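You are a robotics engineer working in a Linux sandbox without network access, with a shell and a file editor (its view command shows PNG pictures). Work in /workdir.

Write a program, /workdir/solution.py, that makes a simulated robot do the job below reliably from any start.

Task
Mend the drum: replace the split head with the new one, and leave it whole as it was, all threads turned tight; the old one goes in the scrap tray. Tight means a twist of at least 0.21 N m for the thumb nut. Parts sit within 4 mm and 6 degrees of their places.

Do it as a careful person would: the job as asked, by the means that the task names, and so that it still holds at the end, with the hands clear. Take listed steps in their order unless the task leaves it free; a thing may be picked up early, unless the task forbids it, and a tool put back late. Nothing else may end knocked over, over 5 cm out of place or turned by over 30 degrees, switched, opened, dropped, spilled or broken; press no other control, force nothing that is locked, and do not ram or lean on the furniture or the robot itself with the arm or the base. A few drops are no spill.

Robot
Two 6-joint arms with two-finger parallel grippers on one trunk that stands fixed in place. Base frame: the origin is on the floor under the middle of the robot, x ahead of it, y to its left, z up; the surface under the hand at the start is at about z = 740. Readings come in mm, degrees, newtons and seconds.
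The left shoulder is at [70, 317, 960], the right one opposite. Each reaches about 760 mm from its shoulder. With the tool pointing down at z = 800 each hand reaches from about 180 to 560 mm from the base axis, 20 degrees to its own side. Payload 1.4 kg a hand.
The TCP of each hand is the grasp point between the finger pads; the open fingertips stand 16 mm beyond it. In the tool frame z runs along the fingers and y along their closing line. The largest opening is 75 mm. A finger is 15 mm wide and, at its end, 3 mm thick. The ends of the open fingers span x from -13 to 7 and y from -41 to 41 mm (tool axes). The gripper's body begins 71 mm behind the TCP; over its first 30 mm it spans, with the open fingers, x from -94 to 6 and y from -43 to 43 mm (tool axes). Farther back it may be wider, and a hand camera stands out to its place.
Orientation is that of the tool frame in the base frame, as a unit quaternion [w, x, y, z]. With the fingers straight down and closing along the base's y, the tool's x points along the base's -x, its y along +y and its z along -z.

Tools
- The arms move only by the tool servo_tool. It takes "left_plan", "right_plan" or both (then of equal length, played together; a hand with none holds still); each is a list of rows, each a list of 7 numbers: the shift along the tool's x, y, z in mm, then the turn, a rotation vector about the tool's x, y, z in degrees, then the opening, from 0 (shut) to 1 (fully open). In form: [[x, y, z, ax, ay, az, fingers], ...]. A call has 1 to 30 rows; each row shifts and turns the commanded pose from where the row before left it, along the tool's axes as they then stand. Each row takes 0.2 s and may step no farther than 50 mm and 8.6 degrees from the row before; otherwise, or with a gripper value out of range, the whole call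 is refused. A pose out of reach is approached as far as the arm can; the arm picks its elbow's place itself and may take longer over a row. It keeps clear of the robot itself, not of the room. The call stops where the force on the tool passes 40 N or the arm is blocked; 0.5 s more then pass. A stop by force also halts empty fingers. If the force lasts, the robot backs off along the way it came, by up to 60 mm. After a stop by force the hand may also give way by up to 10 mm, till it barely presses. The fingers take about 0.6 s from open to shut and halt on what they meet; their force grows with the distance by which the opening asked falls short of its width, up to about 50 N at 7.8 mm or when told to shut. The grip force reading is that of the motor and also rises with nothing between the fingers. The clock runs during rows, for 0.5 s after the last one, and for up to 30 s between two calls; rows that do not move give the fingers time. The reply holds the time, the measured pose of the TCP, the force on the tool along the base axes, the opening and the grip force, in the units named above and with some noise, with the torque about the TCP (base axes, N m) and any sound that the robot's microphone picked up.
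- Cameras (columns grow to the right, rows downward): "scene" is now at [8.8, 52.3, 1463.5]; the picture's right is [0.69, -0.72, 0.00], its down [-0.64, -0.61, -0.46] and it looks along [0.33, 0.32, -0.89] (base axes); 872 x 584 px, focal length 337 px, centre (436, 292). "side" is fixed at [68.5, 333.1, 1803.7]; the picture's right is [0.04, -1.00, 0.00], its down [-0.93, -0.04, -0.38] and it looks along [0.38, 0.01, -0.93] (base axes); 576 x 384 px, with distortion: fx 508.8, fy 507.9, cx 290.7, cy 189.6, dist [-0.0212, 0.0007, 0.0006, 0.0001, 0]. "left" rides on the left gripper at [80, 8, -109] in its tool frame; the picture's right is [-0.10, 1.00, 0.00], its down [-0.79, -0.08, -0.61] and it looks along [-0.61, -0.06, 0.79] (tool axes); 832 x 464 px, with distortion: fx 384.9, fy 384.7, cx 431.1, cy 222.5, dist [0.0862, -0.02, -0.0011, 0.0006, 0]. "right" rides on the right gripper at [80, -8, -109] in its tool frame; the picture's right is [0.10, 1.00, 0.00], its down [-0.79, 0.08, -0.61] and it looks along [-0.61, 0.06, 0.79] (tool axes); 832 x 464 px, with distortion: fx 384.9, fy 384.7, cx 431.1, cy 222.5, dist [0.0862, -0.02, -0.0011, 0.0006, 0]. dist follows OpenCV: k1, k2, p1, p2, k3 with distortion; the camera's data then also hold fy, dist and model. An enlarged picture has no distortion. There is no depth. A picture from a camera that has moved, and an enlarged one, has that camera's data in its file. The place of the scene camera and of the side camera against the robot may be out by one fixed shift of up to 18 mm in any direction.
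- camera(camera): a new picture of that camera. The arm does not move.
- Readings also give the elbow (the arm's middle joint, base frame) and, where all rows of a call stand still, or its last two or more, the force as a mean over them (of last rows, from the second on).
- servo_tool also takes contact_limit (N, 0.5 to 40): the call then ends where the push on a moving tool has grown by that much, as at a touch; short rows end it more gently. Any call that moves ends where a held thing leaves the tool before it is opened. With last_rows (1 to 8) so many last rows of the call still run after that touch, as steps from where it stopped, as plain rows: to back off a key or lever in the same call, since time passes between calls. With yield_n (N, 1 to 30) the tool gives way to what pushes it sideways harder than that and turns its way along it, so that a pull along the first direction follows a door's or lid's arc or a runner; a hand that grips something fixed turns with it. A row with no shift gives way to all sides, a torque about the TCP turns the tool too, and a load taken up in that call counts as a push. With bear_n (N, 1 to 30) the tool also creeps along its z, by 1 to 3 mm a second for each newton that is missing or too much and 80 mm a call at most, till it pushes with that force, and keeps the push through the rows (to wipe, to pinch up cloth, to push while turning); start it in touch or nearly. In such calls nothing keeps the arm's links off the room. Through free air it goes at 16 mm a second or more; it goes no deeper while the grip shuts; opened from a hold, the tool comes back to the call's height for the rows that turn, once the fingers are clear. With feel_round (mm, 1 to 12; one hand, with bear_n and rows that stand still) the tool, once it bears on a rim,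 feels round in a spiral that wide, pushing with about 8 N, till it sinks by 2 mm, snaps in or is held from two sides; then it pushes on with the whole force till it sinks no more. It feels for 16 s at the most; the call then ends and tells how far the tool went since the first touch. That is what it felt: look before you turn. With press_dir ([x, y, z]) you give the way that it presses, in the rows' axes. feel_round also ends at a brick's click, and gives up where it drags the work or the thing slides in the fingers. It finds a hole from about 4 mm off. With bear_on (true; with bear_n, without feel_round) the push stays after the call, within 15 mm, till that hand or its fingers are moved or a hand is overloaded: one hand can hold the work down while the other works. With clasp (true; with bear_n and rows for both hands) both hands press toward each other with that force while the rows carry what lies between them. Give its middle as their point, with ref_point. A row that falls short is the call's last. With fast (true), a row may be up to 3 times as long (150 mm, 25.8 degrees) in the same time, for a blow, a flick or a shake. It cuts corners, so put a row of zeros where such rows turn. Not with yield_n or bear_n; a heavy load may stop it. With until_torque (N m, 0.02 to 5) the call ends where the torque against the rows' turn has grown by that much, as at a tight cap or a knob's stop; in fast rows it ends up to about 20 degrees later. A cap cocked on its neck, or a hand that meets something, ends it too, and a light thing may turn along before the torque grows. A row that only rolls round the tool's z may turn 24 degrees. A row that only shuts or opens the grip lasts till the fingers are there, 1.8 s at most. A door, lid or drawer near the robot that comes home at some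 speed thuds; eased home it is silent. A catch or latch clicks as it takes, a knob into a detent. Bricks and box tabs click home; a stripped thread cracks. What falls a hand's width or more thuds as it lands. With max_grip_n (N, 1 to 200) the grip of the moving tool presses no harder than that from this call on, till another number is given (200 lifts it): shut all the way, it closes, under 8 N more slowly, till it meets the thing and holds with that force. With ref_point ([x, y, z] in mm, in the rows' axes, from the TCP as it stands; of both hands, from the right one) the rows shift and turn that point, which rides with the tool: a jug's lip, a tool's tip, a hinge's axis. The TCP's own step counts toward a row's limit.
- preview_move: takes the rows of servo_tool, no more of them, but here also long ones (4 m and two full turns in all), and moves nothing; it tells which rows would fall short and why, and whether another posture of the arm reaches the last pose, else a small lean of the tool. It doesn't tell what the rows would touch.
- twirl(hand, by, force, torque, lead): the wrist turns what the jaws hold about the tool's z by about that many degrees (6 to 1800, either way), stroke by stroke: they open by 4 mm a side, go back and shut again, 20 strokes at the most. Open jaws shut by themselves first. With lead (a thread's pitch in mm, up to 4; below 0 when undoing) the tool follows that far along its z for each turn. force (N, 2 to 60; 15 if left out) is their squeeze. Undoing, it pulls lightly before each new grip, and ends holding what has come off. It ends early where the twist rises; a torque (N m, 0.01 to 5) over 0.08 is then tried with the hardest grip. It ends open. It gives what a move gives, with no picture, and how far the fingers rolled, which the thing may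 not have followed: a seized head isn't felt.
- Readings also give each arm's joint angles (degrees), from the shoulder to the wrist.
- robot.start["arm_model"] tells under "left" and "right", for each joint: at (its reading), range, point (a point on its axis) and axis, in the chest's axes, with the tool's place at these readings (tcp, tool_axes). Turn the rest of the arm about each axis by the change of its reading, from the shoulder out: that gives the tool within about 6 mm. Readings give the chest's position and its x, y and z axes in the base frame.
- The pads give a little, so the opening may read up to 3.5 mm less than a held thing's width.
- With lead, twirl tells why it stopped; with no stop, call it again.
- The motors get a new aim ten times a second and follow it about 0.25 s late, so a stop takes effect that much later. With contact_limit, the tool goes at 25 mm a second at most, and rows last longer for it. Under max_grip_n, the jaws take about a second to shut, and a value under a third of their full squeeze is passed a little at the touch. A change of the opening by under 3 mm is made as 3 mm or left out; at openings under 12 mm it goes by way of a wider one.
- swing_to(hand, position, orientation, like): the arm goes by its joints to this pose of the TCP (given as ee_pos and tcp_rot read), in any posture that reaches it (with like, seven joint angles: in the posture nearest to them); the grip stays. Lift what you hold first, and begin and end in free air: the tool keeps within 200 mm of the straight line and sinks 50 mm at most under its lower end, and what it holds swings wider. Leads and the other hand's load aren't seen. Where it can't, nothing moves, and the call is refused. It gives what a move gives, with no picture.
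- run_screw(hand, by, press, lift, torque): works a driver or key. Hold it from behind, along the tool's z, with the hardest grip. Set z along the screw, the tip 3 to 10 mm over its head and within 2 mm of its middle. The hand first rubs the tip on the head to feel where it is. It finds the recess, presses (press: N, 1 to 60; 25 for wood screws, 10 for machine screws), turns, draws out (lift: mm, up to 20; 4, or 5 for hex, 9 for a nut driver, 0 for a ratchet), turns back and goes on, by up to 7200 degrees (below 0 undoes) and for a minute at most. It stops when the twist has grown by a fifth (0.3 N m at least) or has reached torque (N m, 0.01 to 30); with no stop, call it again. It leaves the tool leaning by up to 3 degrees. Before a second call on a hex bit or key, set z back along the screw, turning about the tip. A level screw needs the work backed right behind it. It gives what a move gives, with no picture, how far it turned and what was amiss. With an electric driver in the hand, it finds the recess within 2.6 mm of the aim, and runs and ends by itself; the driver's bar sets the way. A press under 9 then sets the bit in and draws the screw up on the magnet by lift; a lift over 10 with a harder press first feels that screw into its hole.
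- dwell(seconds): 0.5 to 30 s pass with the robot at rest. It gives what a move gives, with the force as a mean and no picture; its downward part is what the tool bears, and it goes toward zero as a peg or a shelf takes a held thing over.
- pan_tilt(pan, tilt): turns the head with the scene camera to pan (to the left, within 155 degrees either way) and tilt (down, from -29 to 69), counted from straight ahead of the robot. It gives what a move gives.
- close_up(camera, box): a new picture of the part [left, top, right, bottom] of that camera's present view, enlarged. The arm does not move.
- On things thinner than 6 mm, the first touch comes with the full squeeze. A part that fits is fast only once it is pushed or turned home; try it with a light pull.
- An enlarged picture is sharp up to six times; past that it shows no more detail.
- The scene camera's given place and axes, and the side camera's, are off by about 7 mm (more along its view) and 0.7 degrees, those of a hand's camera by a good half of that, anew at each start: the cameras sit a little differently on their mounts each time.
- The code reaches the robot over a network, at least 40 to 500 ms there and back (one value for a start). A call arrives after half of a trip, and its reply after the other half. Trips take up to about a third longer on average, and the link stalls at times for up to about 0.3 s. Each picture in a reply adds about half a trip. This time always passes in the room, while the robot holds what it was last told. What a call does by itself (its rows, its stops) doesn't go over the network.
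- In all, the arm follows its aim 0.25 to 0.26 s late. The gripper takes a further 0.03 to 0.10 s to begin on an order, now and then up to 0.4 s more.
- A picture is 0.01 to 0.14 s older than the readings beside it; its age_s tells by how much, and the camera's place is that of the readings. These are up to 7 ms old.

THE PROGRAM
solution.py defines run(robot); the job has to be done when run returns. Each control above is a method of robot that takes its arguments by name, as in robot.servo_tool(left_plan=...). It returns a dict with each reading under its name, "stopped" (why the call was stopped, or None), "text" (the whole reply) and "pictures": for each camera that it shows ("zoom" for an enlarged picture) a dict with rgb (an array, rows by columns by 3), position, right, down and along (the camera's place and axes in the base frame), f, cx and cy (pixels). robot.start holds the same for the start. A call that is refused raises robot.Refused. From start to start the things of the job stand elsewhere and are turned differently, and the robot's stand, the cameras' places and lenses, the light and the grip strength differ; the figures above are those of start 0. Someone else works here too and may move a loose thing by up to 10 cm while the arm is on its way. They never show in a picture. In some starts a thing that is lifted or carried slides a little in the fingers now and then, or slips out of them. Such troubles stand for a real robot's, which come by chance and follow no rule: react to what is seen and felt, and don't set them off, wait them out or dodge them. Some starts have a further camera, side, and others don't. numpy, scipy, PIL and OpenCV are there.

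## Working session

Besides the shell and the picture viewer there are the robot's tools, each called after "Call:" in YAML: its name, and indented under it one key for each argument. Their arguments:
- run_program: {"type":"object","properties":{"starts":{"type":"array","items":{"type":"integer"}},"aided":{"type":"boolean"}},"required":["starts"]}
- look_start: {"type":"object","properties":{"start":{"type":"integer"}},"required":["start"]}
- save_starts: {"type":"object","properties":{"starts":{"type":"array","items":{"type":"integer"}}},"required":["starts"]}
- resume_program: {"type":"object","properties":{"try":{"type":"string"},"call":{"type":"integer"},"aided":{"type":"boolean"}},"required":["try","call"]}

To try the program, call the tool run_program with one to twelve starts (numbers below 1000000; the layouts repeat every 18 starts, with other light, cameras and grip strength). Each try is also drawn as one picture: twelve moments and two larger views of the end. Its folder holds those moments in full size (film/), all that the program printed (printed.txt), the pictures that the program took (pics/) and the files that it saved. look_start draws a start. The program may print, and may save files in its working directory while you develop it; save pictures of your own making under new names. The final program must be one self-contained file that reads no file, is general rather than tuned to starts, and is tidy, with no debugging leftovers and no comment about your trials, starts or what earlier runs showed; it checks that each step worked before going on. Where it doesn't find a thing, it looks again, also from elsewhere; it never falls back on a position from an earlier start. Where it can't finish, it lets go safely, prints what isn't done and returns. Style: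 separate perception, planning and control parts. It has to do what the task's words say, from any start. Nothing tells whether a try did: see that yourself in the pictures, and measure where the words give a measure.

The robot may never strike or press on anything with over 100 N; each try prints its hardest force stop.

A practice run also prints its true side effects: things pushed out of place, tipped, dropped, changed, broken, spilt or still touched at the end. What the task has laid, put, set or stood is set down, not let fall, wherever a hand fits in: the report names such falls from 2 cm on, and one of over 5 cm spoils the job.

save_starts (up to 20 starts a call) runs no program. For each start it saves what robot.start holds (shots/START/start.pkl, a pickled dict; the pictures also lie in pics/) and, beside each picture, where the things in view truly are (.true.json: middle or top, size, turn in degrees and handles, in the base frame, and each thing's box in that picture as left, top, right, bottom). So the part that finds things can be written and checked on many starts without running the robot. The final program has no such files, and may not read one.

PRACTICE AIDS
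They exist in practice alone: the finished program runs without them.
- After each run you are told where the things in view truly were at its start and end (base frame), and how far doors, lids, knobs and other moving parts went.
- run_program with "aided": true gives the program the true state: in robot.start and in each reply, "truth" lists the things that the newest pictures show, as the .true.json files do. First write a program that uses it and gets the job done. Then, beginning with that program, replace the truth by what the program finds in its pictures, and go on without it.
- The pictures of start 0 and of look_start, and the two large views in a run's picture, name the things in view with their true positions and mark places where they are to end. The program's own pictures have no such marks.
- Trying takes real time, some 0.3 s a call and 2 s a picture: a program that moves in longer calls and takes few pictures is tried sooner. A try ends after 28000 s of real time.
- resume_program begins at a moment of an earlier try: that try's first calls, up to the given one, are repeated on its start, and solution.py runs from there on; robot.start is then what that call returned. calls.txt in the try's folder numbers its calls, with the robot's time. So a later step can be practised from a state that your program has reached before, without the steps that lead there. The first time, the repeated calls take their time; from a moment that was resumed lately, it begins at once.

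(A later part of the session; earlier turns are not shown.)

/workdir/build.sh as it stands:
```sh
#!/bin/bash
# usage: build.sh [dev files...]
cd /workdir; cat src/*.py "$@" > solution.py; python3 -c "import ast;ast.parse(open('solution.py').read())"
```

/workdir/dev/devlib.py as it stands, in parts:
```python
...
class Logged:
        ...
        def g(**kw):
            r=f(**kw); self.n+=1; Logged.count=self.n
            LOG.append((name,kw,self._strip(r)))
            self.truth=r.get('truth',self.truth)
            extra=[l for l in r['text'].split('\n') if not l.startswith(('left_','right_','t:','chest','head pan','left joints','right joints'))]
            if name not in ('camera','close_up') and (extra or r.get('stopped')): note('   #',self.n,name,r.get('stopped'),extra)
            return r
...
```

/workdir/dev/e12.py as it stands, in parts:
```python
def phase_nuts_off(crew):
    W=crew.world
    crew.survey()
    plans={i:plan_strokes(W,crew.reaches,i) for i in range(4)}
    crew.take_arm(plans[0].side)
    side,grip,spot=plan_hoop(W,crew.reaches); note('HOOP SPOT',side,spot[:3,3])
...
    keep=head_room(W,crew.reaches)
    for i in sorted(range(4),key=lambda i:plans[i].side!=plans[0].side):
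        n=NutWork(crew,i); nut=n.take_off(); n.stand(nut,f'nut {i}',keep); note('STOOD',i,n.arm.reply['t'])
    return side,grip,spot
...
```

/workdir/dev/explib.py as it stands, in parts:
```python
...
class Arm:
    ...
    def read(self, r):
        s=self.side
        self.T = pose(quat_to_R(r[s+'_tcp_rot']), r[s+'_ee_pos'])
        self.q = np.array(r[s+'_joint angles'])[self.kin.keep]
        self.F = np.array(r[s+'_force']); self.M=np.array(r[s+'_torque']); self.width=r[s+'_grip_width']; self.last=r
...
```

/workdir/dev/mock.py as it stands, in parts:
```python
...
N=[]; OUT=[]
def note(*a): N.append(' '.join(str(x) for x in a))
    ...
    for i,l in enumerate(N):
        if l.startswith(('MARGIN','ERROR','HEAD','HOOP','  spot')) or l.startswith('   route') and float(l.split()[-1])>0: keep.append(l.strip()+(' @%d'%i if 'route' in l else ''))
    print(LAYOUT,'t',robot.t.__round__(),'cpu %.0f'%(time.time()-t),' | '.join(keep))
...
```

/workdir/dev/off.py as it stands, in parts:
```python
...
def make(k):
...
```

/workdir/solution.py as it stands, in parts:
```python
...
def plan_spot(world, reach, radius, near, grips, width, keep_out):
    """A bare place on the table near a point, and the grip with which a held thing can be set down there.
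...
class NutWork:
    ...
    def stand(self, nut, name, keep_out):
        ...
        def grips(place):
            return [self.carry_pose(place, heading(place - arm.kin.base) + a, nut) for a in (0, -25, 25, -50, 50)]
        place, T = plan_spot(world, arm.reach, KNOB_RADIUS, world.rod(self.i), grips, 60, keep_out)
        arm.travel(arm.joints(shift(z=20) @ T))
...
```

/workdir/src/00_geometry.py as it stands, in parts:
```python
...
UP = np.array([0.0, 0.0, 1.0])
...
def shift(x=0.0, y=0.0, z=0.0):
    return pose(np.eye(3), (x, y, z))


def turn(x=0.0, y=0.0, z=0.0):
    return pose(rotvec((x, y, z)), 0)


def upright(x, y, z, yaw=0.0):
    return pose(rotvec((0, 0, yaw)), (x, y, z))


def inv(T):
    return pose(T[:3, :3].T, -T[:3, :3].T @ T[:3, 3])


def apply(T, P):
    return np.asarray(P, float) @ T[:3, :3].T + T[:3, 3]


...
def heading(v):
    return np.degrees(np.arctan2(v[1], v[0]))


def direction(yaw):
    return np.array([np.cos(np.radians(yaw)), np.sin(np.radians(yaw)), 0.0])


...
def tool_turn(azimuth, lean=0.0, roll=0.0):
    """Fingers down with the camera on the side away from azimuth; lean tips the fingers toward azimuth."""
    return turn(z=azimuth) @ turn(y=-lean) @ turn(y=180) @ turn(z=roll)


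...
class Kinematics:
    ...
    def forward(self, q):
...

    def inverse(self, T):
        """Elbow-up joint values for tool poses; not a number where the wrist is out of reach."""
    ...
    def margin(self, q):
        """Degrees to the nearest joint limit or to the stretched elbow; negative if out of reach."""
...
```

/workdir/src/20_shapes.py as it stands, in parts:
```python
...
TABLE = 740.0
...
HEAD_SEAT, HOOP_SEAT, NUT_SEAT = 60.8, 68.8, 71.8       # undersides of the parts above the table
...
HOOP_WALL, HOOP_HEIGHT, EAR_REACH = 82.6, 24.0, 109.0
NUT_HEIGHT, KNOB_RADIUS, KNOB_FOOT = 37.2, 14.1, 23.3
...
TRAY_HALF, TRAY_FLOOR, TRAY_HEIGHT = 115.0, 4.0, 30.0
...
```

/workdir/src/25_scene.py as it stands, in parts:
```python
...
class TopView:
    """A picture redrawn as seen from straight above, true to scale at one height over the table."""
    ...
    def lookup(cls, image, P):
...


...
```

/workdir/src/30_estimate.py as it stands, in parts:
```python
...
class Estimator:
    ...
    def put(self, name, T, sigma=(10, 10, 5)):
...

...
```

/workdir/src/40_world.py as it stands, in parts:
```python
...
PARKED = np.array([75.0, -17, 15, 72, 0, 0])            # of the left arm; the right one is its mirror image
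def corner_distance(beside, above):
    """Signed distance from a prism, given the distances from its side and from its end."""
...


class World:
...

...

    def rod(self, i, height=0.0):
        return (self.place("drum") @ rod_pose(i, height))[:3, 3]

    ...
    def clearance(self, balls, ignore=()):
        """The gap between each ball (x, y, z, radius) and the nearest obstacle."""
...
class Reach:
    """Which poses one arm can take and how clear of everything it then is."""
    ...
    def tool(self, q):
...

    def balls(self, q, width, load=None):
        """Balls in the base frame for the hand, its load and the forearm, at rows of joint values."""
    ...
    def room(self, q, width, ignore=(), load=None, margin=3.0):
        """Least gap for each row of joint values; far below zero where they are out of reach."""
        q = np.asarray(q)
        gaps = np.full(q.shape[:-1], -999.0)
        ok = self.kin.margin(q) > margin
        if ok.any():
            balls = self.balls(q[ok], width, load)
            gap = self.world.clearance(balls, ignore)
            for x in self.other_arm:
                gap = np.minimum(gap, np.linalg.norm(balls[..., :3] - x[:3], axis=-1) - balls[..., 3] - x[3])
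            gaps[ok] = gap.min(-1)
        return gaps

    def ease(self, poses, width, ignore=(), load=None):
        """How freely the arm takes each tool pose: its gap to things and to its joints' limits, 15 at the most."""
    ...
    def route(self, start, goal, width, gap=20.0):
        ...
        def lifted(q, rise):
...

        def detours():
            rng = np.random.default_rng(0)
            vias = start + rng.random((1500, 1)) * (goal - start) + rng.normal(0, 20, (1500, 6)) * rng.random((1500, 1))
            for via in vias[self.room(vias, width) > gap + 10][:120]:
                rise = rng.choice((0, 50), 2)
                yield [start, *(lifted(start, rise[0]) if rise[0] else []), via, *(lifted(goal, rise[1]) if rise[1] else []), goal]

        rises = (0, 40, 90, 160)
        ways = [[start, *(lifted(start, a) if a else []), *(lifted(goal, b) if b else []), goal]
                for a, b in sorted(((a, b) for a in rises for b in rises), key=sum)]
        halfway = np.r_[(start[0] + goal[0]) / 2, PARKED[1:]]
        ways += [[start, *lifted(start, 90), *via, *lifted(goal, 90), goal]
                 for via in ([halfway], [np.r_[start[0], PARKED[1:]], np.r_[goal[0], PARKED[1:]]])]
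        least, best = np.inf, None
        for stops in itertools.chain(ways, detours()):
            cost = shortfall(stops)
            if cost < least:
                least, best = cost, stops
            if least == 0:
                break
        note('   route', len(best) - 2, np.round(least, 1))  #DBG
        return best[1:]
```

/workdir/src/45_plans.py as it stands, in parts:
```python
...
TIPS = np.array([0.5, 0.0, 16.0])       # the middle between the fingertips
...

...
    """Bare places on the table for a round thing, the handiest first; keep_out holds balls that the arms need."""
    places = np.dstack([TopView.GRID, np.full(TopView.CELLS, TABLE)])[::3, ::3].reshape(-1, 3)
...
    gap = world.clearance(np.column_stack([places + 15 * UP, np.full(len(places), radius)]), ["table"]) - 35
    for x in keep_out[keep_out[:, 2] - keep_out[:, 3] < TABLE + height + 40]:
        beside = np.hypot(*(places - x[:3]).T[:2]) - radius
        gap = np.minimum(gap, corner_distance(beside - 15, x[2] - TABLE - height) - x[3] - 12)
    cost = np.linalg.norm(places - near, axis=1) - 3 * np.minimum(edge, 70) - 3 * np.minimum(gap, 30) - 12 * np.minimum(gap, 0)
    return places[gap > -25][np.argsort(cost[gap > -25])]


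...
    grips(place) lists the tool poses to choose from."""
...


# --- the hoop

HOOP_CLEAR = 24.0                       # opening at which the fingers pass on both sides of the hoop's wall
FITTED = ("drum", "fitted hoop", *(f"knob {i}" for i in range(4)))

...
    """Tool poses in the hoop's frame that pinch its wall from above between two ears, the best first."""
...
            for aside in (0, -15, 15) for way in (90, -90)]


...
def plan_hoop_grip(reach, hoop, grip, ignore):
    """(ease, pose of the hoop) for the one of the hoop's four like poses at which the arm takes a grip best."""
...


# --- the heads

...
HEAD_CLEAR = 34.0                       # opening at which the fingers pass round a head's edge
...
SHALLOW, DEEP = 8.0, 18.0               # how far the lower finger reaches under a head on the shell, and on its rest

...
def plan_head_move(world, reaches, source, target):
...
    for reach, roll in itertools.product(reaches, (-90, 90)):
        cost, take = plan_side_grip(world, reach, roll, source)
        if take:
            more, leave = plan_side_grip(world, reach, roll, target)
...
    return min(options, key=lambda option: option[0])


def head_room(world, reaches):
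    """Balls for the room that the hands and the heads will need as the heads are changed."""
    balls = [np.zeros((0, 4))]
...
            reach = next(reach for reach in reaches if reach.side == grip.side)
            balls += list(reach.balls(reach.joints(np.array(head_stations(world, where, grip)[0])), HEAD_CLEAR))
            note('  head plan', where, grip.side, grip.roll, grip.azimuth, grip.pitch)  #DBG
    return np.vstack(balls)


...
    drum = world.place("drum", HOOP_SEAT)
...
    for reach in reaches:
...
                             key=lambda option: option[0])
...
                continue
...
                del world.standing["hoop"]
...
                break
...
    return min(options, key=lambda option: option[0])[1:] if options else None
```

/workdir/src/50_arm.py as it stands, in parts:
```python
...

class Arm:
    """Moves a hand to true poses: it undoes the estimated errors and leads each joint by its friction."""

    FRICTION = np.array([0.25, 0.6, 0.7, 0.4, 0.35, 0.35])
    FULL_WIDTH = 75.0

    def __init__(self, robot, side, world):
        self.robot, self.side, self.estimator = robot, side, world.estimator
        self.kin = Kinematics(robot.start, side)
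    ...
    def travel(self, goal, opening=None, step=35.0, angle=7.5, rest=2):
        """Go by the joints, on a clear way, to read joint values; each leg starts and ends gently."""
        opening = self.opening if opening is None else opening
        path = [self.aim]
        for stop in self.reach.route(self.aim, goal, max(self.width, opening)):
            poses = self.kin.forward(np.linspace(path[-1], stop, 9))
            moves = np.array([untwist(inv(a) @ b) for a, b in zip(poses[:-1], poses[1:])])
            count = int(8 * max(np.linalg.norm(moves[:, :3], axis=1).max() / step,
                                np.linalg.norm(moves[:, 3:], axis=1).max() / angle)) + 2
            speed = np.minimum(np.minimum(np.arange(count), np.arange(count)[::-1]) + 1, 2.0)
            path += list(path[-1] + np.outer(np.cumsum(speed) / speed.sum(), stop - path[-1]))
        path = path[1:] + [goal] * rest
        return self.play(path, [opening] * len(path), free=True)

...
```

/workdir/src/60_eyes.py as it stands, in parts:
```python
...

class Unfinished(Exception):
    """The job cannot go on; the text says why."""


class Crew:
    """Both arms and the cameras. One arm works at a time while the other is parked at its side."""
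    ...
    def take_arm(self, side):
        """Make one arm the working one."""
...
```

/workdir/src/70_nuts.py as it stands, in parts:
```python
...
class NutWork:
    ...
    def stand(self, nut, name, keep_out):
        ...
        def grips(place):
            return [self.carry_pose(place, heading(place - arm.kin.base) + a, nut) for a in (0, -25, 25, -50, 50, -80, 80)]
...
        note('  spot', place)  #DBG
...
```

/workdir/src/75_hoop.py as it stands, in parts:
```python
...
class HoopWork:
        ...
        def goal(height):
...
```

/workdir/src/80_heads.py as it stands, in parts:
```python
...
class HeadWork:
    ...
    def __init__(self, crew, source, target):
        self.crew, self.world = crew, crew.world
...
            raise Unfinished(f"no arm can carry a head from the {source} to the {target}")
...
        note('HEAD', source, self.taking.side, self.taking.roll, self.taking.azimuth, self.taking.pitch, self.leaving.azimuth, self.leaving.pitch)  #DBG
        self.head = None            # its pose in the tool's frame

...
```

```bash
cd /workdir && python3 - <<'EOF'
s=open('src/45_plans.py').read()
a=s.index("def free_places("); b=s.index("# --- the hoop")
s=s[:a]+'''def free_places(world, radius, height, near, keep_out=np.zeros((0, 4))):
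    """Bare places on the table for a round thing, the handiest first; keep_out holds balls that the arms need."""
    places = np.dstack([TopView.GRID, np.full(TopView.CELLS, TABLE)])[::3, ::3].reshape(-1, 3)
    edge = TopView.lookup(world.table, places - world.map_shift) - radius
    bare = (edge > 12) & (np.abs(apply(inv(world.place("tray")), places)).max(1) > TRAY_HALF)
    places, edge = places[bare], edge[bare]
    gap = world.clearance(np.column_stack([places + 15 * UP, np.full(len(places), radius)]), ["table"]) - 35
    for x in keep_out[keep_out[:, 2] - keep_out[:, 3] < TABLE + height + 40]:
        beside = np.hypot(*(places - x[:3]).T[:2]) - radius
        gap = np.minimum(gap, corner_distance(beside - 15, x[2] - TABLE - height) - x[3] - 12)
    cost = np.linalg.norm(places - near, axis=1) - 3 * np.minimum(edge, 70) - 3 * np.minimum(gap, 30) - 12 * np.minimum(gap, 0)
    return places[gap > -25][np.argsort(cost[gap > -25])]


def spots(reach, places, grips, width, ignore=(), apart=80.0):
    """Yields places where a held thing can be set down, well apart, each with the tool pose for it.
    grips(place) lists the tool poses to choose from."""
    places = places[np.linalg.norm(places - reach.kin.base, axis=1) < 760]
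    while len(places):
        poses = np.array(grips(places[0]))
        ease = np.minimum(reach.ease(poses, width, ["table", *ignore]), reach.ease(shift(z=50) @ poses, width, ignore))
        if ease.max() > 8:
            yield places[0], poses[np.argmax(ease > min(ease.max() - 1, 12))]
        places = places[np.linalg.norm(places - places[0], axis=1) > (apart if ease.max() > 8 else 15)]


'''+s[b:]
a=s.index("def plan_hoop(world"); b=s.index("# --- the heads")
hoop='''

def plan_hoop(world, reaches):
    """(side, grip, the hoop's pose on the table) for parking the hoop where it least hinders the change of heads."""
    drum = world.place("drum", HOOP_SEAT)
    places, options = free_places(world, EAR_REACH - 12, HOOP_HEIGHT, drum[:3, 3]), []
    for reach in reaches:
        for lean in (0, 15, 30):
            ease, grip = max(((plan_hoop_grip(reach, drum, grip, FITTED)[0] - k / 4, grip) for k, grip in enumerate(hoop_grips(lean))),
                             key=lambda option: option[0])
            if ease < 5:
                continue
            found = spots(reach, places, lambda place: [upright(*place, yaw) @ grip for yaw in range(0, 360, 20)], HOOP_CLEAR)
            for rank, (place, T) in enumerate(itertools.islice(found, 3)):
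                world.stand("hoop", T @ inv(grip), EAR_REACH - 8, HOOP_HEIGHT)
                hindrance = sum(plan_head_move(world, reaches, *way)[0] for way in HEAD_WAYS)
                del world.standing["hoop"]
                options.append((hindrance + 2 * rank + lean / 3 - ease / 2, reach.side, grip, T @ inv(grip)))
            if any(option[1] == reach.side for option in options) and min(option[0] for option in options) < 12:
                break
    note('  hoop options', [(round(o[0]), o[1][0], o[3][:2, 3].round()) for o in options])  #DBG
    return min(options, key=lambda option: option[0])[1:] if options else None
'''
s=s[:a]+s[b:]+hoop
s=s.replace('''def hoop_grips():
    """Tool poses in the hoop's frame that pinch its wall from above between two ears, the best first."""
    return [turn(z=45 + aside) @ shift(HOOP_WALL, 0, 10.5 + 5 * abs(np.sin(np.radians(lean))))
            @ tool_turn(way, lean) @ shift(*-TIPS)
            for lean in (0, 15, -15, 30) for aside in (0, -15, 15) for way in (90, -90)]
''','''def hoop_grips(lean):
    """Tool poses in the hoop's frame that pinch its wall from above between two ears, the best first."""
    return [turn(z=45 + aside) @ shift(HOOP_WALL, 0, 10.5 + 5 * np.sin(np.radians(lean))) @ tool_turn(way, lean) @ shift(*-TIPS)
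            for aside in (0, -15, 15) for way in (90, -90)]
''')
s=s.replace('''    """The side grips of one arm at the two ends of a head's way, or None."""
    options = []''','''    """(cost, grip, grip): the side grips of one arm at the two ends of a head's way; None where there are none."""
    options = [(999.0, None, None)]''').replace('''            options += [(cost + more, take, leave)] * (leave is not None)
    return min(options, key=lambda option: option[0])[1:] if options else None
''','''            options.append((cost + more, take, leave))
    return min(options, key=lambda option: option[0])
''')
s=s.replace('''    for way in (("drum", "tray"), ("rest", "drum")):
        for where, grip in zip(way, plan_head_move(world, reaches, *way) or ()):
''','''    for way in HEAD_WAYS:
        for where, grip in zip(way, filter(None, plan_head_move(world, reaches, *way)[1:])):
''')
s=s.replace('''SHALLOW, DEEP = 8.0''','''HEAD_WAYS = (("drum", "tray"), ("rest", "drum"))
SHALLOW, DEEP = 8.0''')
open('src/45_plans.py','w').write(s)

s=open('src/40_world.py').read()
s=s.replace('''    def rod(self, i''','''    def stand(self, name, T, radius, height, sigma=(3, 3, 2)):
        self.estimator.put(name, T, sigma)
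        self.standing[name] = (radius, height)

    def rod(self, i''')
open('src/40_world.py','w').write(s)

s=open('src/80_heads.py').read()
s=s.replace('''        grips = plan_head_move(self.world, crew.reaches, source, target)
        if grips is None:''','''        _, self.taking, self.leaving = plan_head_move(self.world, crew.reaches, source, target)
        if self.taking is None:''').replace('''        self.arm = crew.take_arm(grips[0].side)
        self.taking, self.leaving = plan_head_move(self.world, [self.arm.reach], source, target) or grips
''','''        self.arm = crew.take_arm(self.taking.side)
        _, *grips = plan_head_move(self.world, [self.arm.reach], source, target)
        self.taking, self.leaving = grips if grips[0] else (self.taking, self.leaving)
''')
open('src/80_heads.py','w').write(s)

s=open('src/70_nuts.py').read()
s=s.replace("for a in (0, -25, 25, -50, 50)]\n        place, T = plan_spot(arm.reach, free_places(world, KNOB_RADIUS + 15, NUT_HEIGHT, world.rod(self.i), keep_out), grips, 60)",
"for a in (0, -25, 25, -50, 50, -80, 80)]\n        place, T = next(spots(arm.reach, free_places(world, KNOB_RADIUS + 10, NUT_HEIGHT, world.rod(self.i), keep_out), grips, 60))")
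open('src/70_nuts.py','w').write(s)

s=open('dev/e12.py').read()
s=s.replace('''    keep=head_room(W,crew.reaches)
    side,grip,spot=plan_hoop(W,crew.reaches,keep)
    plans''','    plans').replace('''    keep=head_room(W,crew.reaches)
    side,grip,spot=plan_hoop(W,crew.reaches,keep);''','''    side,grip,spot=plan_hoop(W,crew.reaches);''').replace("W.estimator.put('hoop',spot); W.standing['hoop']=(EAR_REACH,HOOP_HEIGHT)","W.stand('hoop',spot,EAR_REACH-8,HOOP_HEIGHT)")
open('dev/e12.py','w').write(s)
EOF
(python3 dev/mock.py dev/e12.py 0 2 4 6 8 10 13 15 17 > /tmp/a.txt &  python3 dev/mock.py dev/e12.py 1 3 5 7 9 12 14 16 > /tmp/b.txt; wait); cat /tmp/a.txt /tmp/b.txt | sed 's/ 740\.//g; s/spot //g; s/\. / /g' | cut -c1-330; grep "hoop options" /tmp/mock{0,5,12}.txt
```

```text
0 t 674 cpu 7 HOOP SPOT left [340 570.] | [508 498.] | [556 366.] | [556 258.] | [496 222.] | HEAD drum right -90 75 10 54 32 | HEAD rest left -90 -12 10 -57 26
2 t 803 cpu 9 HOOP SPOT left [436 642.] | [532 258.] | [460 234.] | [640 150.] | [520 -90.] | HEAD drum right 90 66 10 -6 32 | HEAD rest right 90 57 10 66 10
4 t 706 cpu 12 HOOP SPOT right [ 364 -546 ] | [448 102.] | [ 268 -114 ] | [ 472 -186 ] | [ 556 -102 ] | HEAD drum left -90 -102 14 -105 32 | HEAD rest left -90 -66 10 -102 14
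6 t 746 cpu 15 HOOP SPOT right [ 376 -606 ] | [ 604 -114 ] | [ 520 -210 ] | [484  66.] | [ 280 -138 ] | route 4 23.8 @158 | HEAD drum right 90 69 10 60 32 | HEAD rest left -90 -45 10 -102 14 | route 4 26.2 @198
8 t 735 cpu 14 HOOP SPOT right [ 472 -450 ] | [496 138.] | [436 186.] | [ 328 -114 ] | [ 460 -186 ] | route 4 15.0 @163 | HEAD drum left -90 -66 14 -96 38 | HEAD rest left -90 -66 10 -66 14
10 t 733 cpu 12 HOOP SPOT right [ 388 -474 ] | [604  54.] | [520 150.] | [448 174.] | [ 460 -186 ] | HEAD drum left -90 -66 14 -108 38 | HEAD rest left -90 -45 10 -66 14
13 t 727 cpu 14 HOOP SPOT left [532 162.] | [604  18.] | [ 316 -114 ] | [280 -54.] | [ 460 -186 ] | HEAD drum left -90 -66 14 -120 38 | HEAD rest left -90 -51 10 -66 14
15 t 730 cpu 13 HOOP SPOT right [ 436 -486 ] | [508 126.] | [448 174.] | [292 -78.] | [ 496 -162 ] | HEAD drum left -90 -66 14 -117 38 | HEAD rest left -90 -60 10 -66 14
17 t 702 cpu 16 HOOP SPOT right [ 400 -594 ] | [ 532 -186 ] | [ 460 -246 ] | [ 352 -258 ] | [436  42.] | route 4 15.0 @148 | HEAD drum right 90 66 10 45 38 | route 2 3.3 @157 | HEAD rest left -90 -66 10 -102 10 | route 4 15.0 @188
1 t 737 cpu 14 HOOP SPOT right [ 460 -474 ] | [ 424 -186 ] | [472 162.] | [ 340 -114 ] | [ 520 -138 ] | HEAD drum left -90 -66 14 -102 38 | HEAD rest left -90 -48 10 -66 14
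3 t 730 cpu 15 HOOP SPOT right [ 412 -498 ] | [496 138.] | [ 340 -114 ] | [544  78.] | [ 460 -186 ] | HEAD drum left -90 -66 14 -111 38 | HEAD rest left -90 -63 10 -66 14
5 t 694 cpu 15 HOOP SPOT right [484 114.] | [ 520 -138 ] | [ 412 -198 ] | [328 102.] | [508 282.] | HEAD drum left -90 -108 14 -99 38 | HEAD rest left -90 -63 10 -108 14
7 t 734 cpu 17 HOOP SPOT right [ 352 -558 ] | [460 162.] | [496 114.] | [604  42.] | [ 496 -162 ] | route 4 8.6 @163 | HEAD drum left -90 -66 14 -93 38 | HEAD rest left -90 -39 10 -66 14 | route 4 8.6 @203
9 t 732 cpu 13 HOOP SPOT right [ 364 -558 ] | [496 138.] | [304 -90.] | [580 -18.] | [ 508 -150 ] | route 4 6.2 @163 | HEAD drum left -90 -66 14 -120 32 | HEAD rest left -90 -54 10 -66 14 | route 4 6.2 @203
12 t 734 cpu 17 HOOP SPOT right [ 352 -606 ] | [544  90.] | [448 162.] | [ 340 -102 ] | [ 460 -174 ] | route 4 31.0 @163 | HEAD drum left -90 -66 14 -105 38 | HEAD rest left -90 -48 10 -66 14 | route 4 31.0 @203
14 t 747 cpu 16 HOOP SPOT right [ 316 -546 ] | [484 150.] | [412 186.] | [580 -18.] | [ 508 -138 ] | route 4 29.4 @163 | HEAD drum right 90 69 14 75 32 | route 2 1.2 @172 | route 3 1.4 @177 | HEAD rest left -90 -48 10 -66 14 | route 4 31.0 @203
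16 t 752 cpu 13 HOOP SPOT right [ 388 -558 ] | [508 126.] | [436 174.] | [604  18.] | [ 520 -138 ] | route 3 29.4 @163 | HEAD drum right 90 69 14 81 32 | HEAD rest left -90 -39 10 -66 14
/tmp/mock0.txt:  hoop options [(-3, 'l', array([340., 570.]))]
/tmp/mock5.txt:  hoop options [(-9, 'l', array([484., 114.])), (-2, 'l', array([640., 246.])), (13, 'l', array([520., 186.])), (-9, 'r', array([484., 114.])), (-9, 'r', array([ 508., -174.])), (-7, 'r', array([ 424., -570.]))]
/tmp/mock12.txt:  hoop options [(7, 'l', array([664., 330.])), (13, 'l', array([520., 198.])), (18, 'l', array([592., 270.])), (-11, 'r', array([ 352., -606.])), (-9, 'r', array([ 316., -534.]))]
```

```bash
cd /workdir && cat > dev/p6.py <<'EOF'
exec(open('/workdir/dev/off.py').read())
for k in (12,8,17,1):
    W,R=make(k); r=R[1]; q=PARKED*[-1,1,1,1,1,1]
    B=r.balls(q,24); g=W.clearance(B); print(k,'parked tcp',r.tool(q)[:3,3],g.min(),B[g.argmin()])
    for q0 in (-75,-60,-45,-30,-15,0,15):
        q[0]=q0; B=r.balls(q,24); g=W.clearance(B); print('   ',q0,round(g.min()),B[g.argmin()],end='')
    print()
EOF
python3 dev/p6.py; sed -n 158,166p /tmp/mock12.txt
```

```text
12 parked tcp [ 118.4 -518.6 1040. ] 113.72950659192904 [  45.  -244.6 1212.4   45. ]
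    -75 114 [  45.  -244.6 1212.4   45. ]    -60 117 [  31.2 -250.3 1212.4   45. ]    -45 125 [  19.3 -259.4 1212.4   45. ]    -30 106 [ 279.3 -406.9 1044.1    0. ]    -15 100 [ 299.5 -346.4 1044.1    0. ]    0 113 [ 311.7 -322.1 1068.4    0. ]    15 154 [ 313.9 -258.2 1078.5    0. ]
8 parked tcp [ 118.4 -518.6 1040. ] 113.72950659192904 [  45.  -244.6 1212.4   45. ]
    -75 114 [  45.  -244.6 1212.4   45. ]    -60 117 [  31.2 -250.3 1212.4   45. ]    -45 125 [  19.3 -259.4 1212.4   45. ]    -30 136 [  10.2 -271.3 1212.4   45. ]    -15 150 [   4.5 -285.1 1212.4   45. ]    0 165 [   2.6 -299.9 1212.4   45. ]    15 169 [ 274.5 -227.1 1022.9    0. ]
17 parked tcp [ 118.4 -518.6 1040. ] 113.72950659192904 [  45.  -244.6 1212.4   45. ]
    -75 114 [  45.  -244.6 1212.4   45. ]    -60 117 [  31.2 -250.3 1212.4   45. ]    -45 125 [  19.3 -259.4 1212.4   45. ]    -30 136 [  10.2 -271.3 1212.4   45. ]    -15 150 [   4.5 -285.1 1212.4   45. ]    0 165 [   2.6 -299.9 1212.4   45. ]    15 169 [ 274.5 -227.1 1022.9    0. ]
1 parked tcp [ 118.4 -518.6 1040. ] 113.72950659192904 [  45.  -244.6 1212.4   45. ]
    -75 114 [  45.  -244.6 1212.4   45. ]    -60 117 [  31.2 -250.3 1212.4   45. ]    -45 125 [  19.3 -259.4 1212.4   45. ]    -30 136 [  10.2 -271.3 1212.4   45. ]    -15 150 [   4.5 -285.1 1212.4   45. ]    0 165 [   2.6 -299.9 1212.4   45. ]    15 169 [ 274.5 -227.1 1022.9    0. ]
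   true None est [ 460.  -174.   778.6]
STOOD 3 581
CK nuts
   route 2 0
   hoop miss [ 0. -0.  0.]
   true None est [417.    7.  855.8] -179.72494063012877
   route 4 31.0
   true None est [ 352. -606.  777.] 99.99970599411284
CK hoop
```

```bash
cd /workdir && cat > /tmp/dbg.py <<'EOF'
exec(open('/workdir/dev/e12.py').read())
_route=Reach.route
def route(self,start,goal,width,gap=20.0):
    w=_route(self,start,goal,width,gap)
    if float(N[-1].split()[-1])>5:
        stops=[start,*w]; print('ROUTE',N[-1]); 
        for a,b in zip(stops[:-1],stops[1:]):
            q=np.linspace(a,b,12); r=self.room(q,width,margin=-20); k=r.argmin(); B=self.balls(q[k],width); g=self.world.clearance(B)
            print('  ',b,'tcp',self.tool(b)[:3,3],'min',round(r[k]),k,B[g.argmin()],round(g.min()))
    return w
Reach.route=route
EOF
python3 dev/mock.py /tmp/dbg.py 12 2>&1 | cut -c1-200 | head -16
```

```text
ROUTE    route 4 31.0
   [ 33.3  27.9 -15.8  77.9   0.   78. ] tcp [359.2 -52.  960.3] min 19 0 [526.    7.5 843.8   0. ] 19
   [ 33.3 -17.   15.   72.    0.    0. ] tcp [ 249.1 -175.7 1040. ] min 43 11 [108.2 -77.2 988.5   0. ] 43
   [-56. -17.  15.  72.   0.   0.] tcp [ 186.4 -487.6 1040. ] min 18 10 [ 384.4 -420.9 1041.3    0. ] 18
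   [-56.   21.8  11.3  57.   -0.   69. ] tcp [ 284.1 -559.   881.5] min -11 6 [ 413.1 -464.8  945.2    0. ] -11
   [-56.   31.1  20.3  38.6  -0.   69. ] tcp [ 284.1 -559.   791.5] min 19 0 [ 459.3 -587.1  855.     0. ] 19
ROUTE    route 4 31.0
   [-56.   21.1   9.8  59.1   0.   69. ] tcp [ 284.1 -559.   891.5] min 19 0 [ 459.3 -587.1  775.     0. ] 19
   [-56. -17.  15.  72.   0.   0.] tcp [ 186.4 -487.6 1040. ] min -11 4 [ 427.  -487.9  937.2    0. ] -11
   [ 33.3 -17.   15.   72.    0.    0. ] tcp [ 249.1 -175.7 1040. ] min 18 1 [ 384.4 -420.9 1041.3    0. ] 18
   [ 33.3  27.9 -16.3  78.4   0.   78. ] tcp [359.2 -52.  962.5] min 43 0 [108.2 -77.2 988.5   0. ] 43
   [33.3 30.6  0.3 59.1  0.  78. ] tcp [359.2 -52.  872.5] min 21 11 [506.    7.4 846.    0. ] 21
12 t 734 cpu 18 HOOP SPOT right [ 352. -606.  740.] | spot [544.  90. 740.] | spot [448. 162. 740.] | spot [ 340. -102.  740.] | spot [ 460. -174.  740.] | route 4 31.0 @163 | HEAD drum left -90 -66 1
```

```bash
cd /workdir && python3 - <<'EOF'
s=open('src/40_world.py').read()
a=s.index("        def detours():"); b=s.index("        rises = (0, 40, 90, 160)")
s=s[:a]+'''        def in_line(a, b):
            return self.room(np.linspace(a, b, 10)[1:-1], width, margin=0).min(0) > gap

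        def detours():
            """Ways by two random stops, the shortest first."""
            rng = np.random.default_rng(0)
            noise = rng.normal(0, (25, 30, 30, 15, 15, 45), (2000, 6)) * rng.random((2000, 1))
            noise[:, 3] -= noise[:, 1] + noise[:, 2]
            vias = start + rng.random((2000, 1)) * (goal - start) + noise
            vias = vias[self.room(vias, width) > gap + 5][:400]
            for rise in (40, 90):
                first, last = (lifted(start, rise) or [start])[0], (lifted(goal, rise) or [goal])[0]
                pairs = np.array([(first, a, b, last) for a, b in itertools.product(vias[in_line(first, vias)][:100],
                                                                                    vias[in_line(vias, last)][:100])])
                if len(pairs):
                    length = np.linalg.norm(np.diff(pairs, axis=1) * (1, 1, 1, 0.5, 0.5, 0.3), axis=-1).sum(1)
                    pairs = pairs[np.argsort(length)[np.unique(np.geomspace(1, len(pairs), 600).astype(int)) - 1]]
                    yield from ([start, *stops, goal] for stops in pairs[in_line(pairs[:, 1], pairs[:, 2])][:25])

'''+s[b:]
s=s.replace('''        ways += [[start, *lifted(start, 90), *via, *lifted(goal, 90), goal]
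                 for via in ([halfway], [np.r_[start[0], PARKED[1:]], np.r_[goal[0], PARKED[1:]]])]
''','''        high_ways = [[start, *lifted(start, 90), *via, *lifted(goal, 90), goal]
                     for via in ([halfway], [np.r_[start[0], PARKED[1:]], np.r_[goal[0], PARKED[1:]]])]
''').replace("itertools.chain(ways, detours())","itertools.chain(ways, detours(), high_ways)")
s=s.replace('''            for x in self.other_arm:
                gap = np.minimum(gap, np.linalg.norm(balls[..., :3] - x[:3], axis=-1) - balls[..., 3] - x[3])
            gaps[ok] = gap.min(-1)
''','''            for x in self.other_arm:
                gap = np.minimum(gap, np.linalg.norm(balls[..., :3] - x[:3], axis=-1) - balls[..., 3] - x[3])
            hand, upper_arm = balls[:, :-5], np.linspace(self.kin.base, balls[:, -1, :3], 4)[:3, :, None]
            own = np.linalg.norm(hand[..., :3] - upper_arm, axis=-1).min(0) - hand[..., 3] - 50
            gaps[ok] = np.minimum(gap.min(-1), own.min(-1))
''')
open('src/40_world.py','w').write(s)
EOF
cat > dev/mockall.sh <<'EOF'
cd /workdir; (python3 dev/mock.py $1 0 2 4 6 8 10 13 15 17 > /tmp/a.txt &  python3 dev/mock.py $1 1 3 5 7 9 12 14 16 > /tmp/b.txt; wait); cat /tmp/a.txt /tmp/b.txt | sed 's/ 740\.//g; s/| spot \[[^]]*\] //g; s/\. / /g' | cut -c1-330
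EOF
bash dev/mockall.sh dev/e12.py
```

```text
0 t 674 cpu 7 HOOP SPOT left [340 570.] | HEAD drum right -90 75 10 54 32 | HEAD rest left -90 -12 10 -57 26
2 t 801 cpu 13 HOOP SPOT left [436 642.] | HEAD drum right 90 66 10 -6 32 | HEAD rest right 90 57 10 66 10
4 t 699 cpu 17 HOOP SPOT right [ 364 -546 ] | HEAD drum left -90 -102 14 -105 32 | HEAD rest left -90 -66 10 -102 14
6 t 741 cpu 25 HOOP SPOT right [ 376 -606 ] | route 2 0.6 @150 | route 1 1.2 @154 | route 4 23.8 @158 | HEAD drum right 90 69 10 60 32 | HEAD rest left -90 -45 10 -102 14
8 t 730 cpu 16 HOOP SPOT right [ 472 -450 ] | HEAD drum left -90 -66 14 -96 38 | HEAD rest left -90 -66 10 -66 14
10 t 726 cpu 15 HOOP SPOT right [ 388 -474 ] | HEAD drum left -90 -66 14 -108 38 | HEAD rest left -90 -45 10 -66 14
13 t 722 cpu 20 HOOP SPOT left [532 162.] | route 4 0.9 @164 | HEAD drum left -90 -66 14 -120 38 | HEAD rest left -90 -51 10 -66 14
15 t 722 cpu 18 HOOP SPOT right [ 436 -486 ] | HEAD drum left -90 -66 14 -117 38 | HEAD rest left -90 -60 10 -66 14
17 t 698 cpu 18 HOOP SPOT right [ 400 -594 ] | HEAD drum right 90 66 10 45 38 | HEAD rest left -90 -66 10 -102 10
1 t 730 cpu 17 HOOP SPOT right [ 460 -474 ] | HEAD drum left -90 -66 14 -102 38 | HEAD rest left -90 -48 10 -66 14
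3 t 723 cpu 20 HOOP SPOT right [ 412 -498 ] | HEAD drum left -90 -66 14 -111 38 | HEAD rest left -90 -63 10 -66 14
5 t 694 cpu 17 HOOP SPOT right [484 114.] | HEAD drum left -90 -108 14 -99 38 | HEAD rest left -90 -63 10 -108 14
7 t 736 cpu 22 HOOP SPOT right [ 352 -558 ] | route 4 8.6 @163 | HEAD drum left -90 -66 14 -93 38 | HEAD rest left -90 -39 10 -66 14 | route 4 8.6 @203
9 t 732 cpu 16 HOOP SPOT right [ 364 -558 ] | route 4 6.2 @163 | HEAD drum left -90 -66 14 -120 32 | HEAD rest left -90 -54 10 -66 14 | route 4 6.2 @203
12 t 736 cpu 25 HOOP SPOT right [ 352 -606 ] | route 4 31.0 @163 | HEAD drum left -90 -66 14 -105 38 | HEAD rest left -90 -48 10 -66 14 | route 4 31.0 @203
14 t 749 cpu 25 HOOP SPOT right [ 316 -546 ] | route 4 29.4 @163 | HEAD drum right 90 69 14 75 32 | route 4 3.0 @172 | HEAD rest left -90 -48 10 -66 14 | route 4 31.0 @203
16 t 745 cpu 19 HOOP SPOT right [ 388 -558 ] | route 0 35.0 @163 | HEAD drum right 90 69 14 81 32 | HEAD rest left -90 -39 10 -66 14
```

```bash
cd /workdir && python3 - <<'EOF'
s=open('src/40_world.py').read()
s=s[:s.index("    def route(self")]+'''    def route(self, start, goal, width):
        """Joint values to pass through on a clear way from start to goal; None if no way is found."""
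        for gap in (20.0, 10.0, 3.0):
            stops = Router(self, start, goal, width, gap).find()
            note('   route', stops and len(stops) - 2, 20 - gap)  #DBG
            if stops:
                return stops[1:]
        return None


class Router:
    """Finds a way in joint space that keeps a gap to everything; near its ends it may be as close as they are."""

    WEIGHTS = np.array([1, 1, 1, 0.5, 0.5, 0.35])

    def __init__(self, reach, start, goal, width, gap):
        self.reach, self.kin, self.width, self.gap = reach, reach.kin, width, gap
        self.ends = np.array([start, goal])
        self.end_rooms = reach.room(self.ends, width, margin=-20)
        self.end_places = self.kin.forward(self.ends)[:, :3, 3]
        self.margin = min(self.kin.margin(self.ends).min() - 1, 2)

    def clear(self, q):
        away = np.linalg.norm(self.kin.forward(q)[..., None, :3, 3] - self.end_places, axis=-1)
        need = np.minimum((self.end_rooms - 3 + 0.2 * away).min(-1), self.gap)
        return self.reach.room(q, self.width, margin=self.margin) >= need

    def passable(self, *stops):
        return all(self.clear(np.linspace(a, b, int(np.abs(b - a).max() / 2.5) + 6)).all() for a, b in zip(stops[:-1], stops[1:]))

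    def lifted(self, q, rise):
        T = self.kin.forward(q)
        inward = -direction(heading(T[:3, 3] - self.kin.base))
        for pull in (0, 40, 80, 140, -40, -80) if rise else ():
            high = self.kin.inverse(shift(*(rise * UP + pull * inward)) @ T)
            if self.kin.margin(high) > 2:
                return [high]
        return []

    def find(self):
        start, goal = self.ends
        for a, b in sorted(itertools.product((0, 40, 90, 160), repeat=2), key=sum):
            stops = [start, *self.lifted(start, a), *self.lifted(goal, b), goal]
            if self.passable(*stops):
                return stops
        stops = self.search()
        return stops and self.shortened(stops)

    def search(self):
        """Grow a random tree of ways from each end until the two meet."""
        rng = np.random.default_rng(0)
        trees = [[[end]] + [[end, q] for q in self.lifted(end, 40) if self.passable(end, q)] for end in self.ends]

        def nearest(tree, targets):
            gaps = np.linalg.norm((targets[:, None] - [way[-1] for way in tree]) * self.WEIGHTS, axis=-1)
            return [tree[k] for k in gaps.argmin(1)], gaps.min(1)

        for _ in range(60):
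            noise = rng.normal(0, (25, 35, 35, 12, 15, 60), (40, 6)) * rng.random((40, 1))
            noise[:, 3] -= noise[:, 1] + noise[:, 2]
            targets = self.ends[0] + rng.random((40, 1)) * (self.ends[1] - self.ends[0]) + noise
            for tree in trees:
                ways, gaps = nearest(tree, targets)
                tips = np.array([way[-1] for way in ways])
                steps = np.linspace(tips, tips + (targets - tips) * np.minimum(12 / gaps, 1)[:, None], 7)[1:]
                tree += [way + [q] for way, q, ok in zip(ways, steps[-1], self.clear(steps).all(0)) if ok]
            ways, gaps = nearest(trees[1], np.array([way[-1] for way in trees[0][-60:]]))
            for k in np.argsort(gaps)[:3]:
                first, second = trees[0][-60:][k], ways[k]
                if self.passable(first[-1], second[-1]):
                    return first + second[::-1]
        return None

    def shortened(self, stops):
        out, k = [stops[0]], 0
        while k < len(stops) - 1:
            k = next((j for j in range(len(stops) - 1, k + 1, -1) if self.passable(stops[k], stops[j])), k + 1)
            out.append(stops[k])
        return out
'''
open('src/40_world.py','w').write(s)
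s=open('src/50_arm.py').read()
s=s.replace('''        path = [self.aim]
        for stop in self.reach.route(self.aim, goal, max(self.width, opening)):
''','''        path, stops = [self.aim], self.reach.route(self.aim, goal, max(self.width, opening))
        if stops is None:
            raise Unfinished(f"the {self.side} arm finds no clear way")
        for stop in stops:
''')
s=s.replace('''class Arm:''','''class Unfinished(Exception):
    """The job cannot go on; the text says why."""


class Arm:''')
open('src/50_arm.py','w').write(s)
s=open('src/60_eyes.py').read()
s=s.replace('''class Unfinished(Exception):
    """The job cannot go on; the text says why."""


''','')
open('src/60_eyes.py','w').write(s)
EOF
sed -i "s/l.startswith('   route') and float(l.split()\[-1\])>0/l.startswith('   route') and (float(l.split()[-1])>0 or 'None' in l)/" dev/mock.py; bash dev/mockall.sh dev/e12.py
```

```text
0 t 674 cpu 8 HOOP SPOT left [340 570.] | HEAD drum right -90 75 10 54 32 | HEAD rest left -90 -12 10 -57 26
2 t 797 cpu 11 HOOP SPOT left [436 642.] | HEAD drum right 90 66 10 -6 32 | HEAD rest right 90 57 10 66 10
4 t 697 cpu 14 HOOP SPOT right [ 364 -546 ] | HEAD drum left -90 -102 14 -105 32 | HEAD rest left -90 -66 10 -102 14
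6 t 734 cpu 16 HOOP SPOT right [ 376 -606 ] | HEAD drum right 90 69 10 60 32 | HEAD rest left -90 -45 10 -102 14
8 t 728 cpu 15 HOOP SPOT right [ 472 -450 ] | HEAD drum left -90 -66 14 -96 38 | HEAD rest left -90 -66 10 -66 14
10 t 725 cpu 15 HOOP SPOT right [ 388 -474 ] | HEAD drum left -90 -66 14 -108 38 | HEAD rest left -90 -45 10 -66 14
13 t 721 cpu 15 HOOP SPOT left [532 162.] | HEAD drum left -90 -66 14 -120 38 | HEAD rest left -90 -51 10 -66 14
15 t 720 cpu 16 HOOP SPOT right [ 436 -486 ] | HEAD drum left -90 -66 14 -117 38 | HEAD rest left -90 -60 10 -66 14
17 t 692 cpu 16 HOOP SPOT right [ 400 -594 ] | HEAD drum right 90 66 10 45 38 | HEAD rest left -90 -66 10 -102 10
1 t 725 cpu 16 HOOP SPOT right [ 460 -474 ] | HEAD drum left -90 -66 14 -102 38 | HEAD rest left -90 -48 10 -66 14
3 t 719 cpu 17 HOOP SPOT right [ 412 -498 ] | HEAD drum left -90 -66 14 -111 38 | HEAD rest left -90 -63 10 -66 14
5 t 694 cpu 17 HOOP SPOT right [484 114.] | HEAD drum left -90 -108 14 -99 38 | HEAD rest left -90 -63 10 -108 14
7 t 727 cpu 20 HOOP SPOT right [ 352 -558 ] | HEAD drum left -90 -66 14 -93 38 | HEAD rest left -90 -39 10 -66 14
9 t 724 cpu 13 HOOP SPOT right [ 364 -558 ] | HEAD drum left -90 -66 14 -120 32 | HEAD rest left -90 -54 10 -66 14
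12 t 733 cpu 32 HOOP SPOT right [ 352 -606 ] | route None 0.0 @163 | route 4 10.0 @164 | HEAD drum left -90 -66 14 -105 38 | HEAD rest left -90 -48 10 -66 14 | route None 0.0 @204 | route 3 10.0 @205
14 t 736 cpu 20 HOOP SPOT right [ 316 -546 ] | HEAD drum right 90 69 14 75 32 | HEAD rest left -90 -48 10 -66 14
16 t 739 cpu 15 HOOP SPOT right [ 388 -558 ] | HEAD drum right 90 69 14 81 32 | HEAD rest left -90 -39 10 -66 14
```

```bash
cd /workdir && ./build.sh dev/devlib.py dev/lib3.py dev/e12.py
```

```text
(no output)
```

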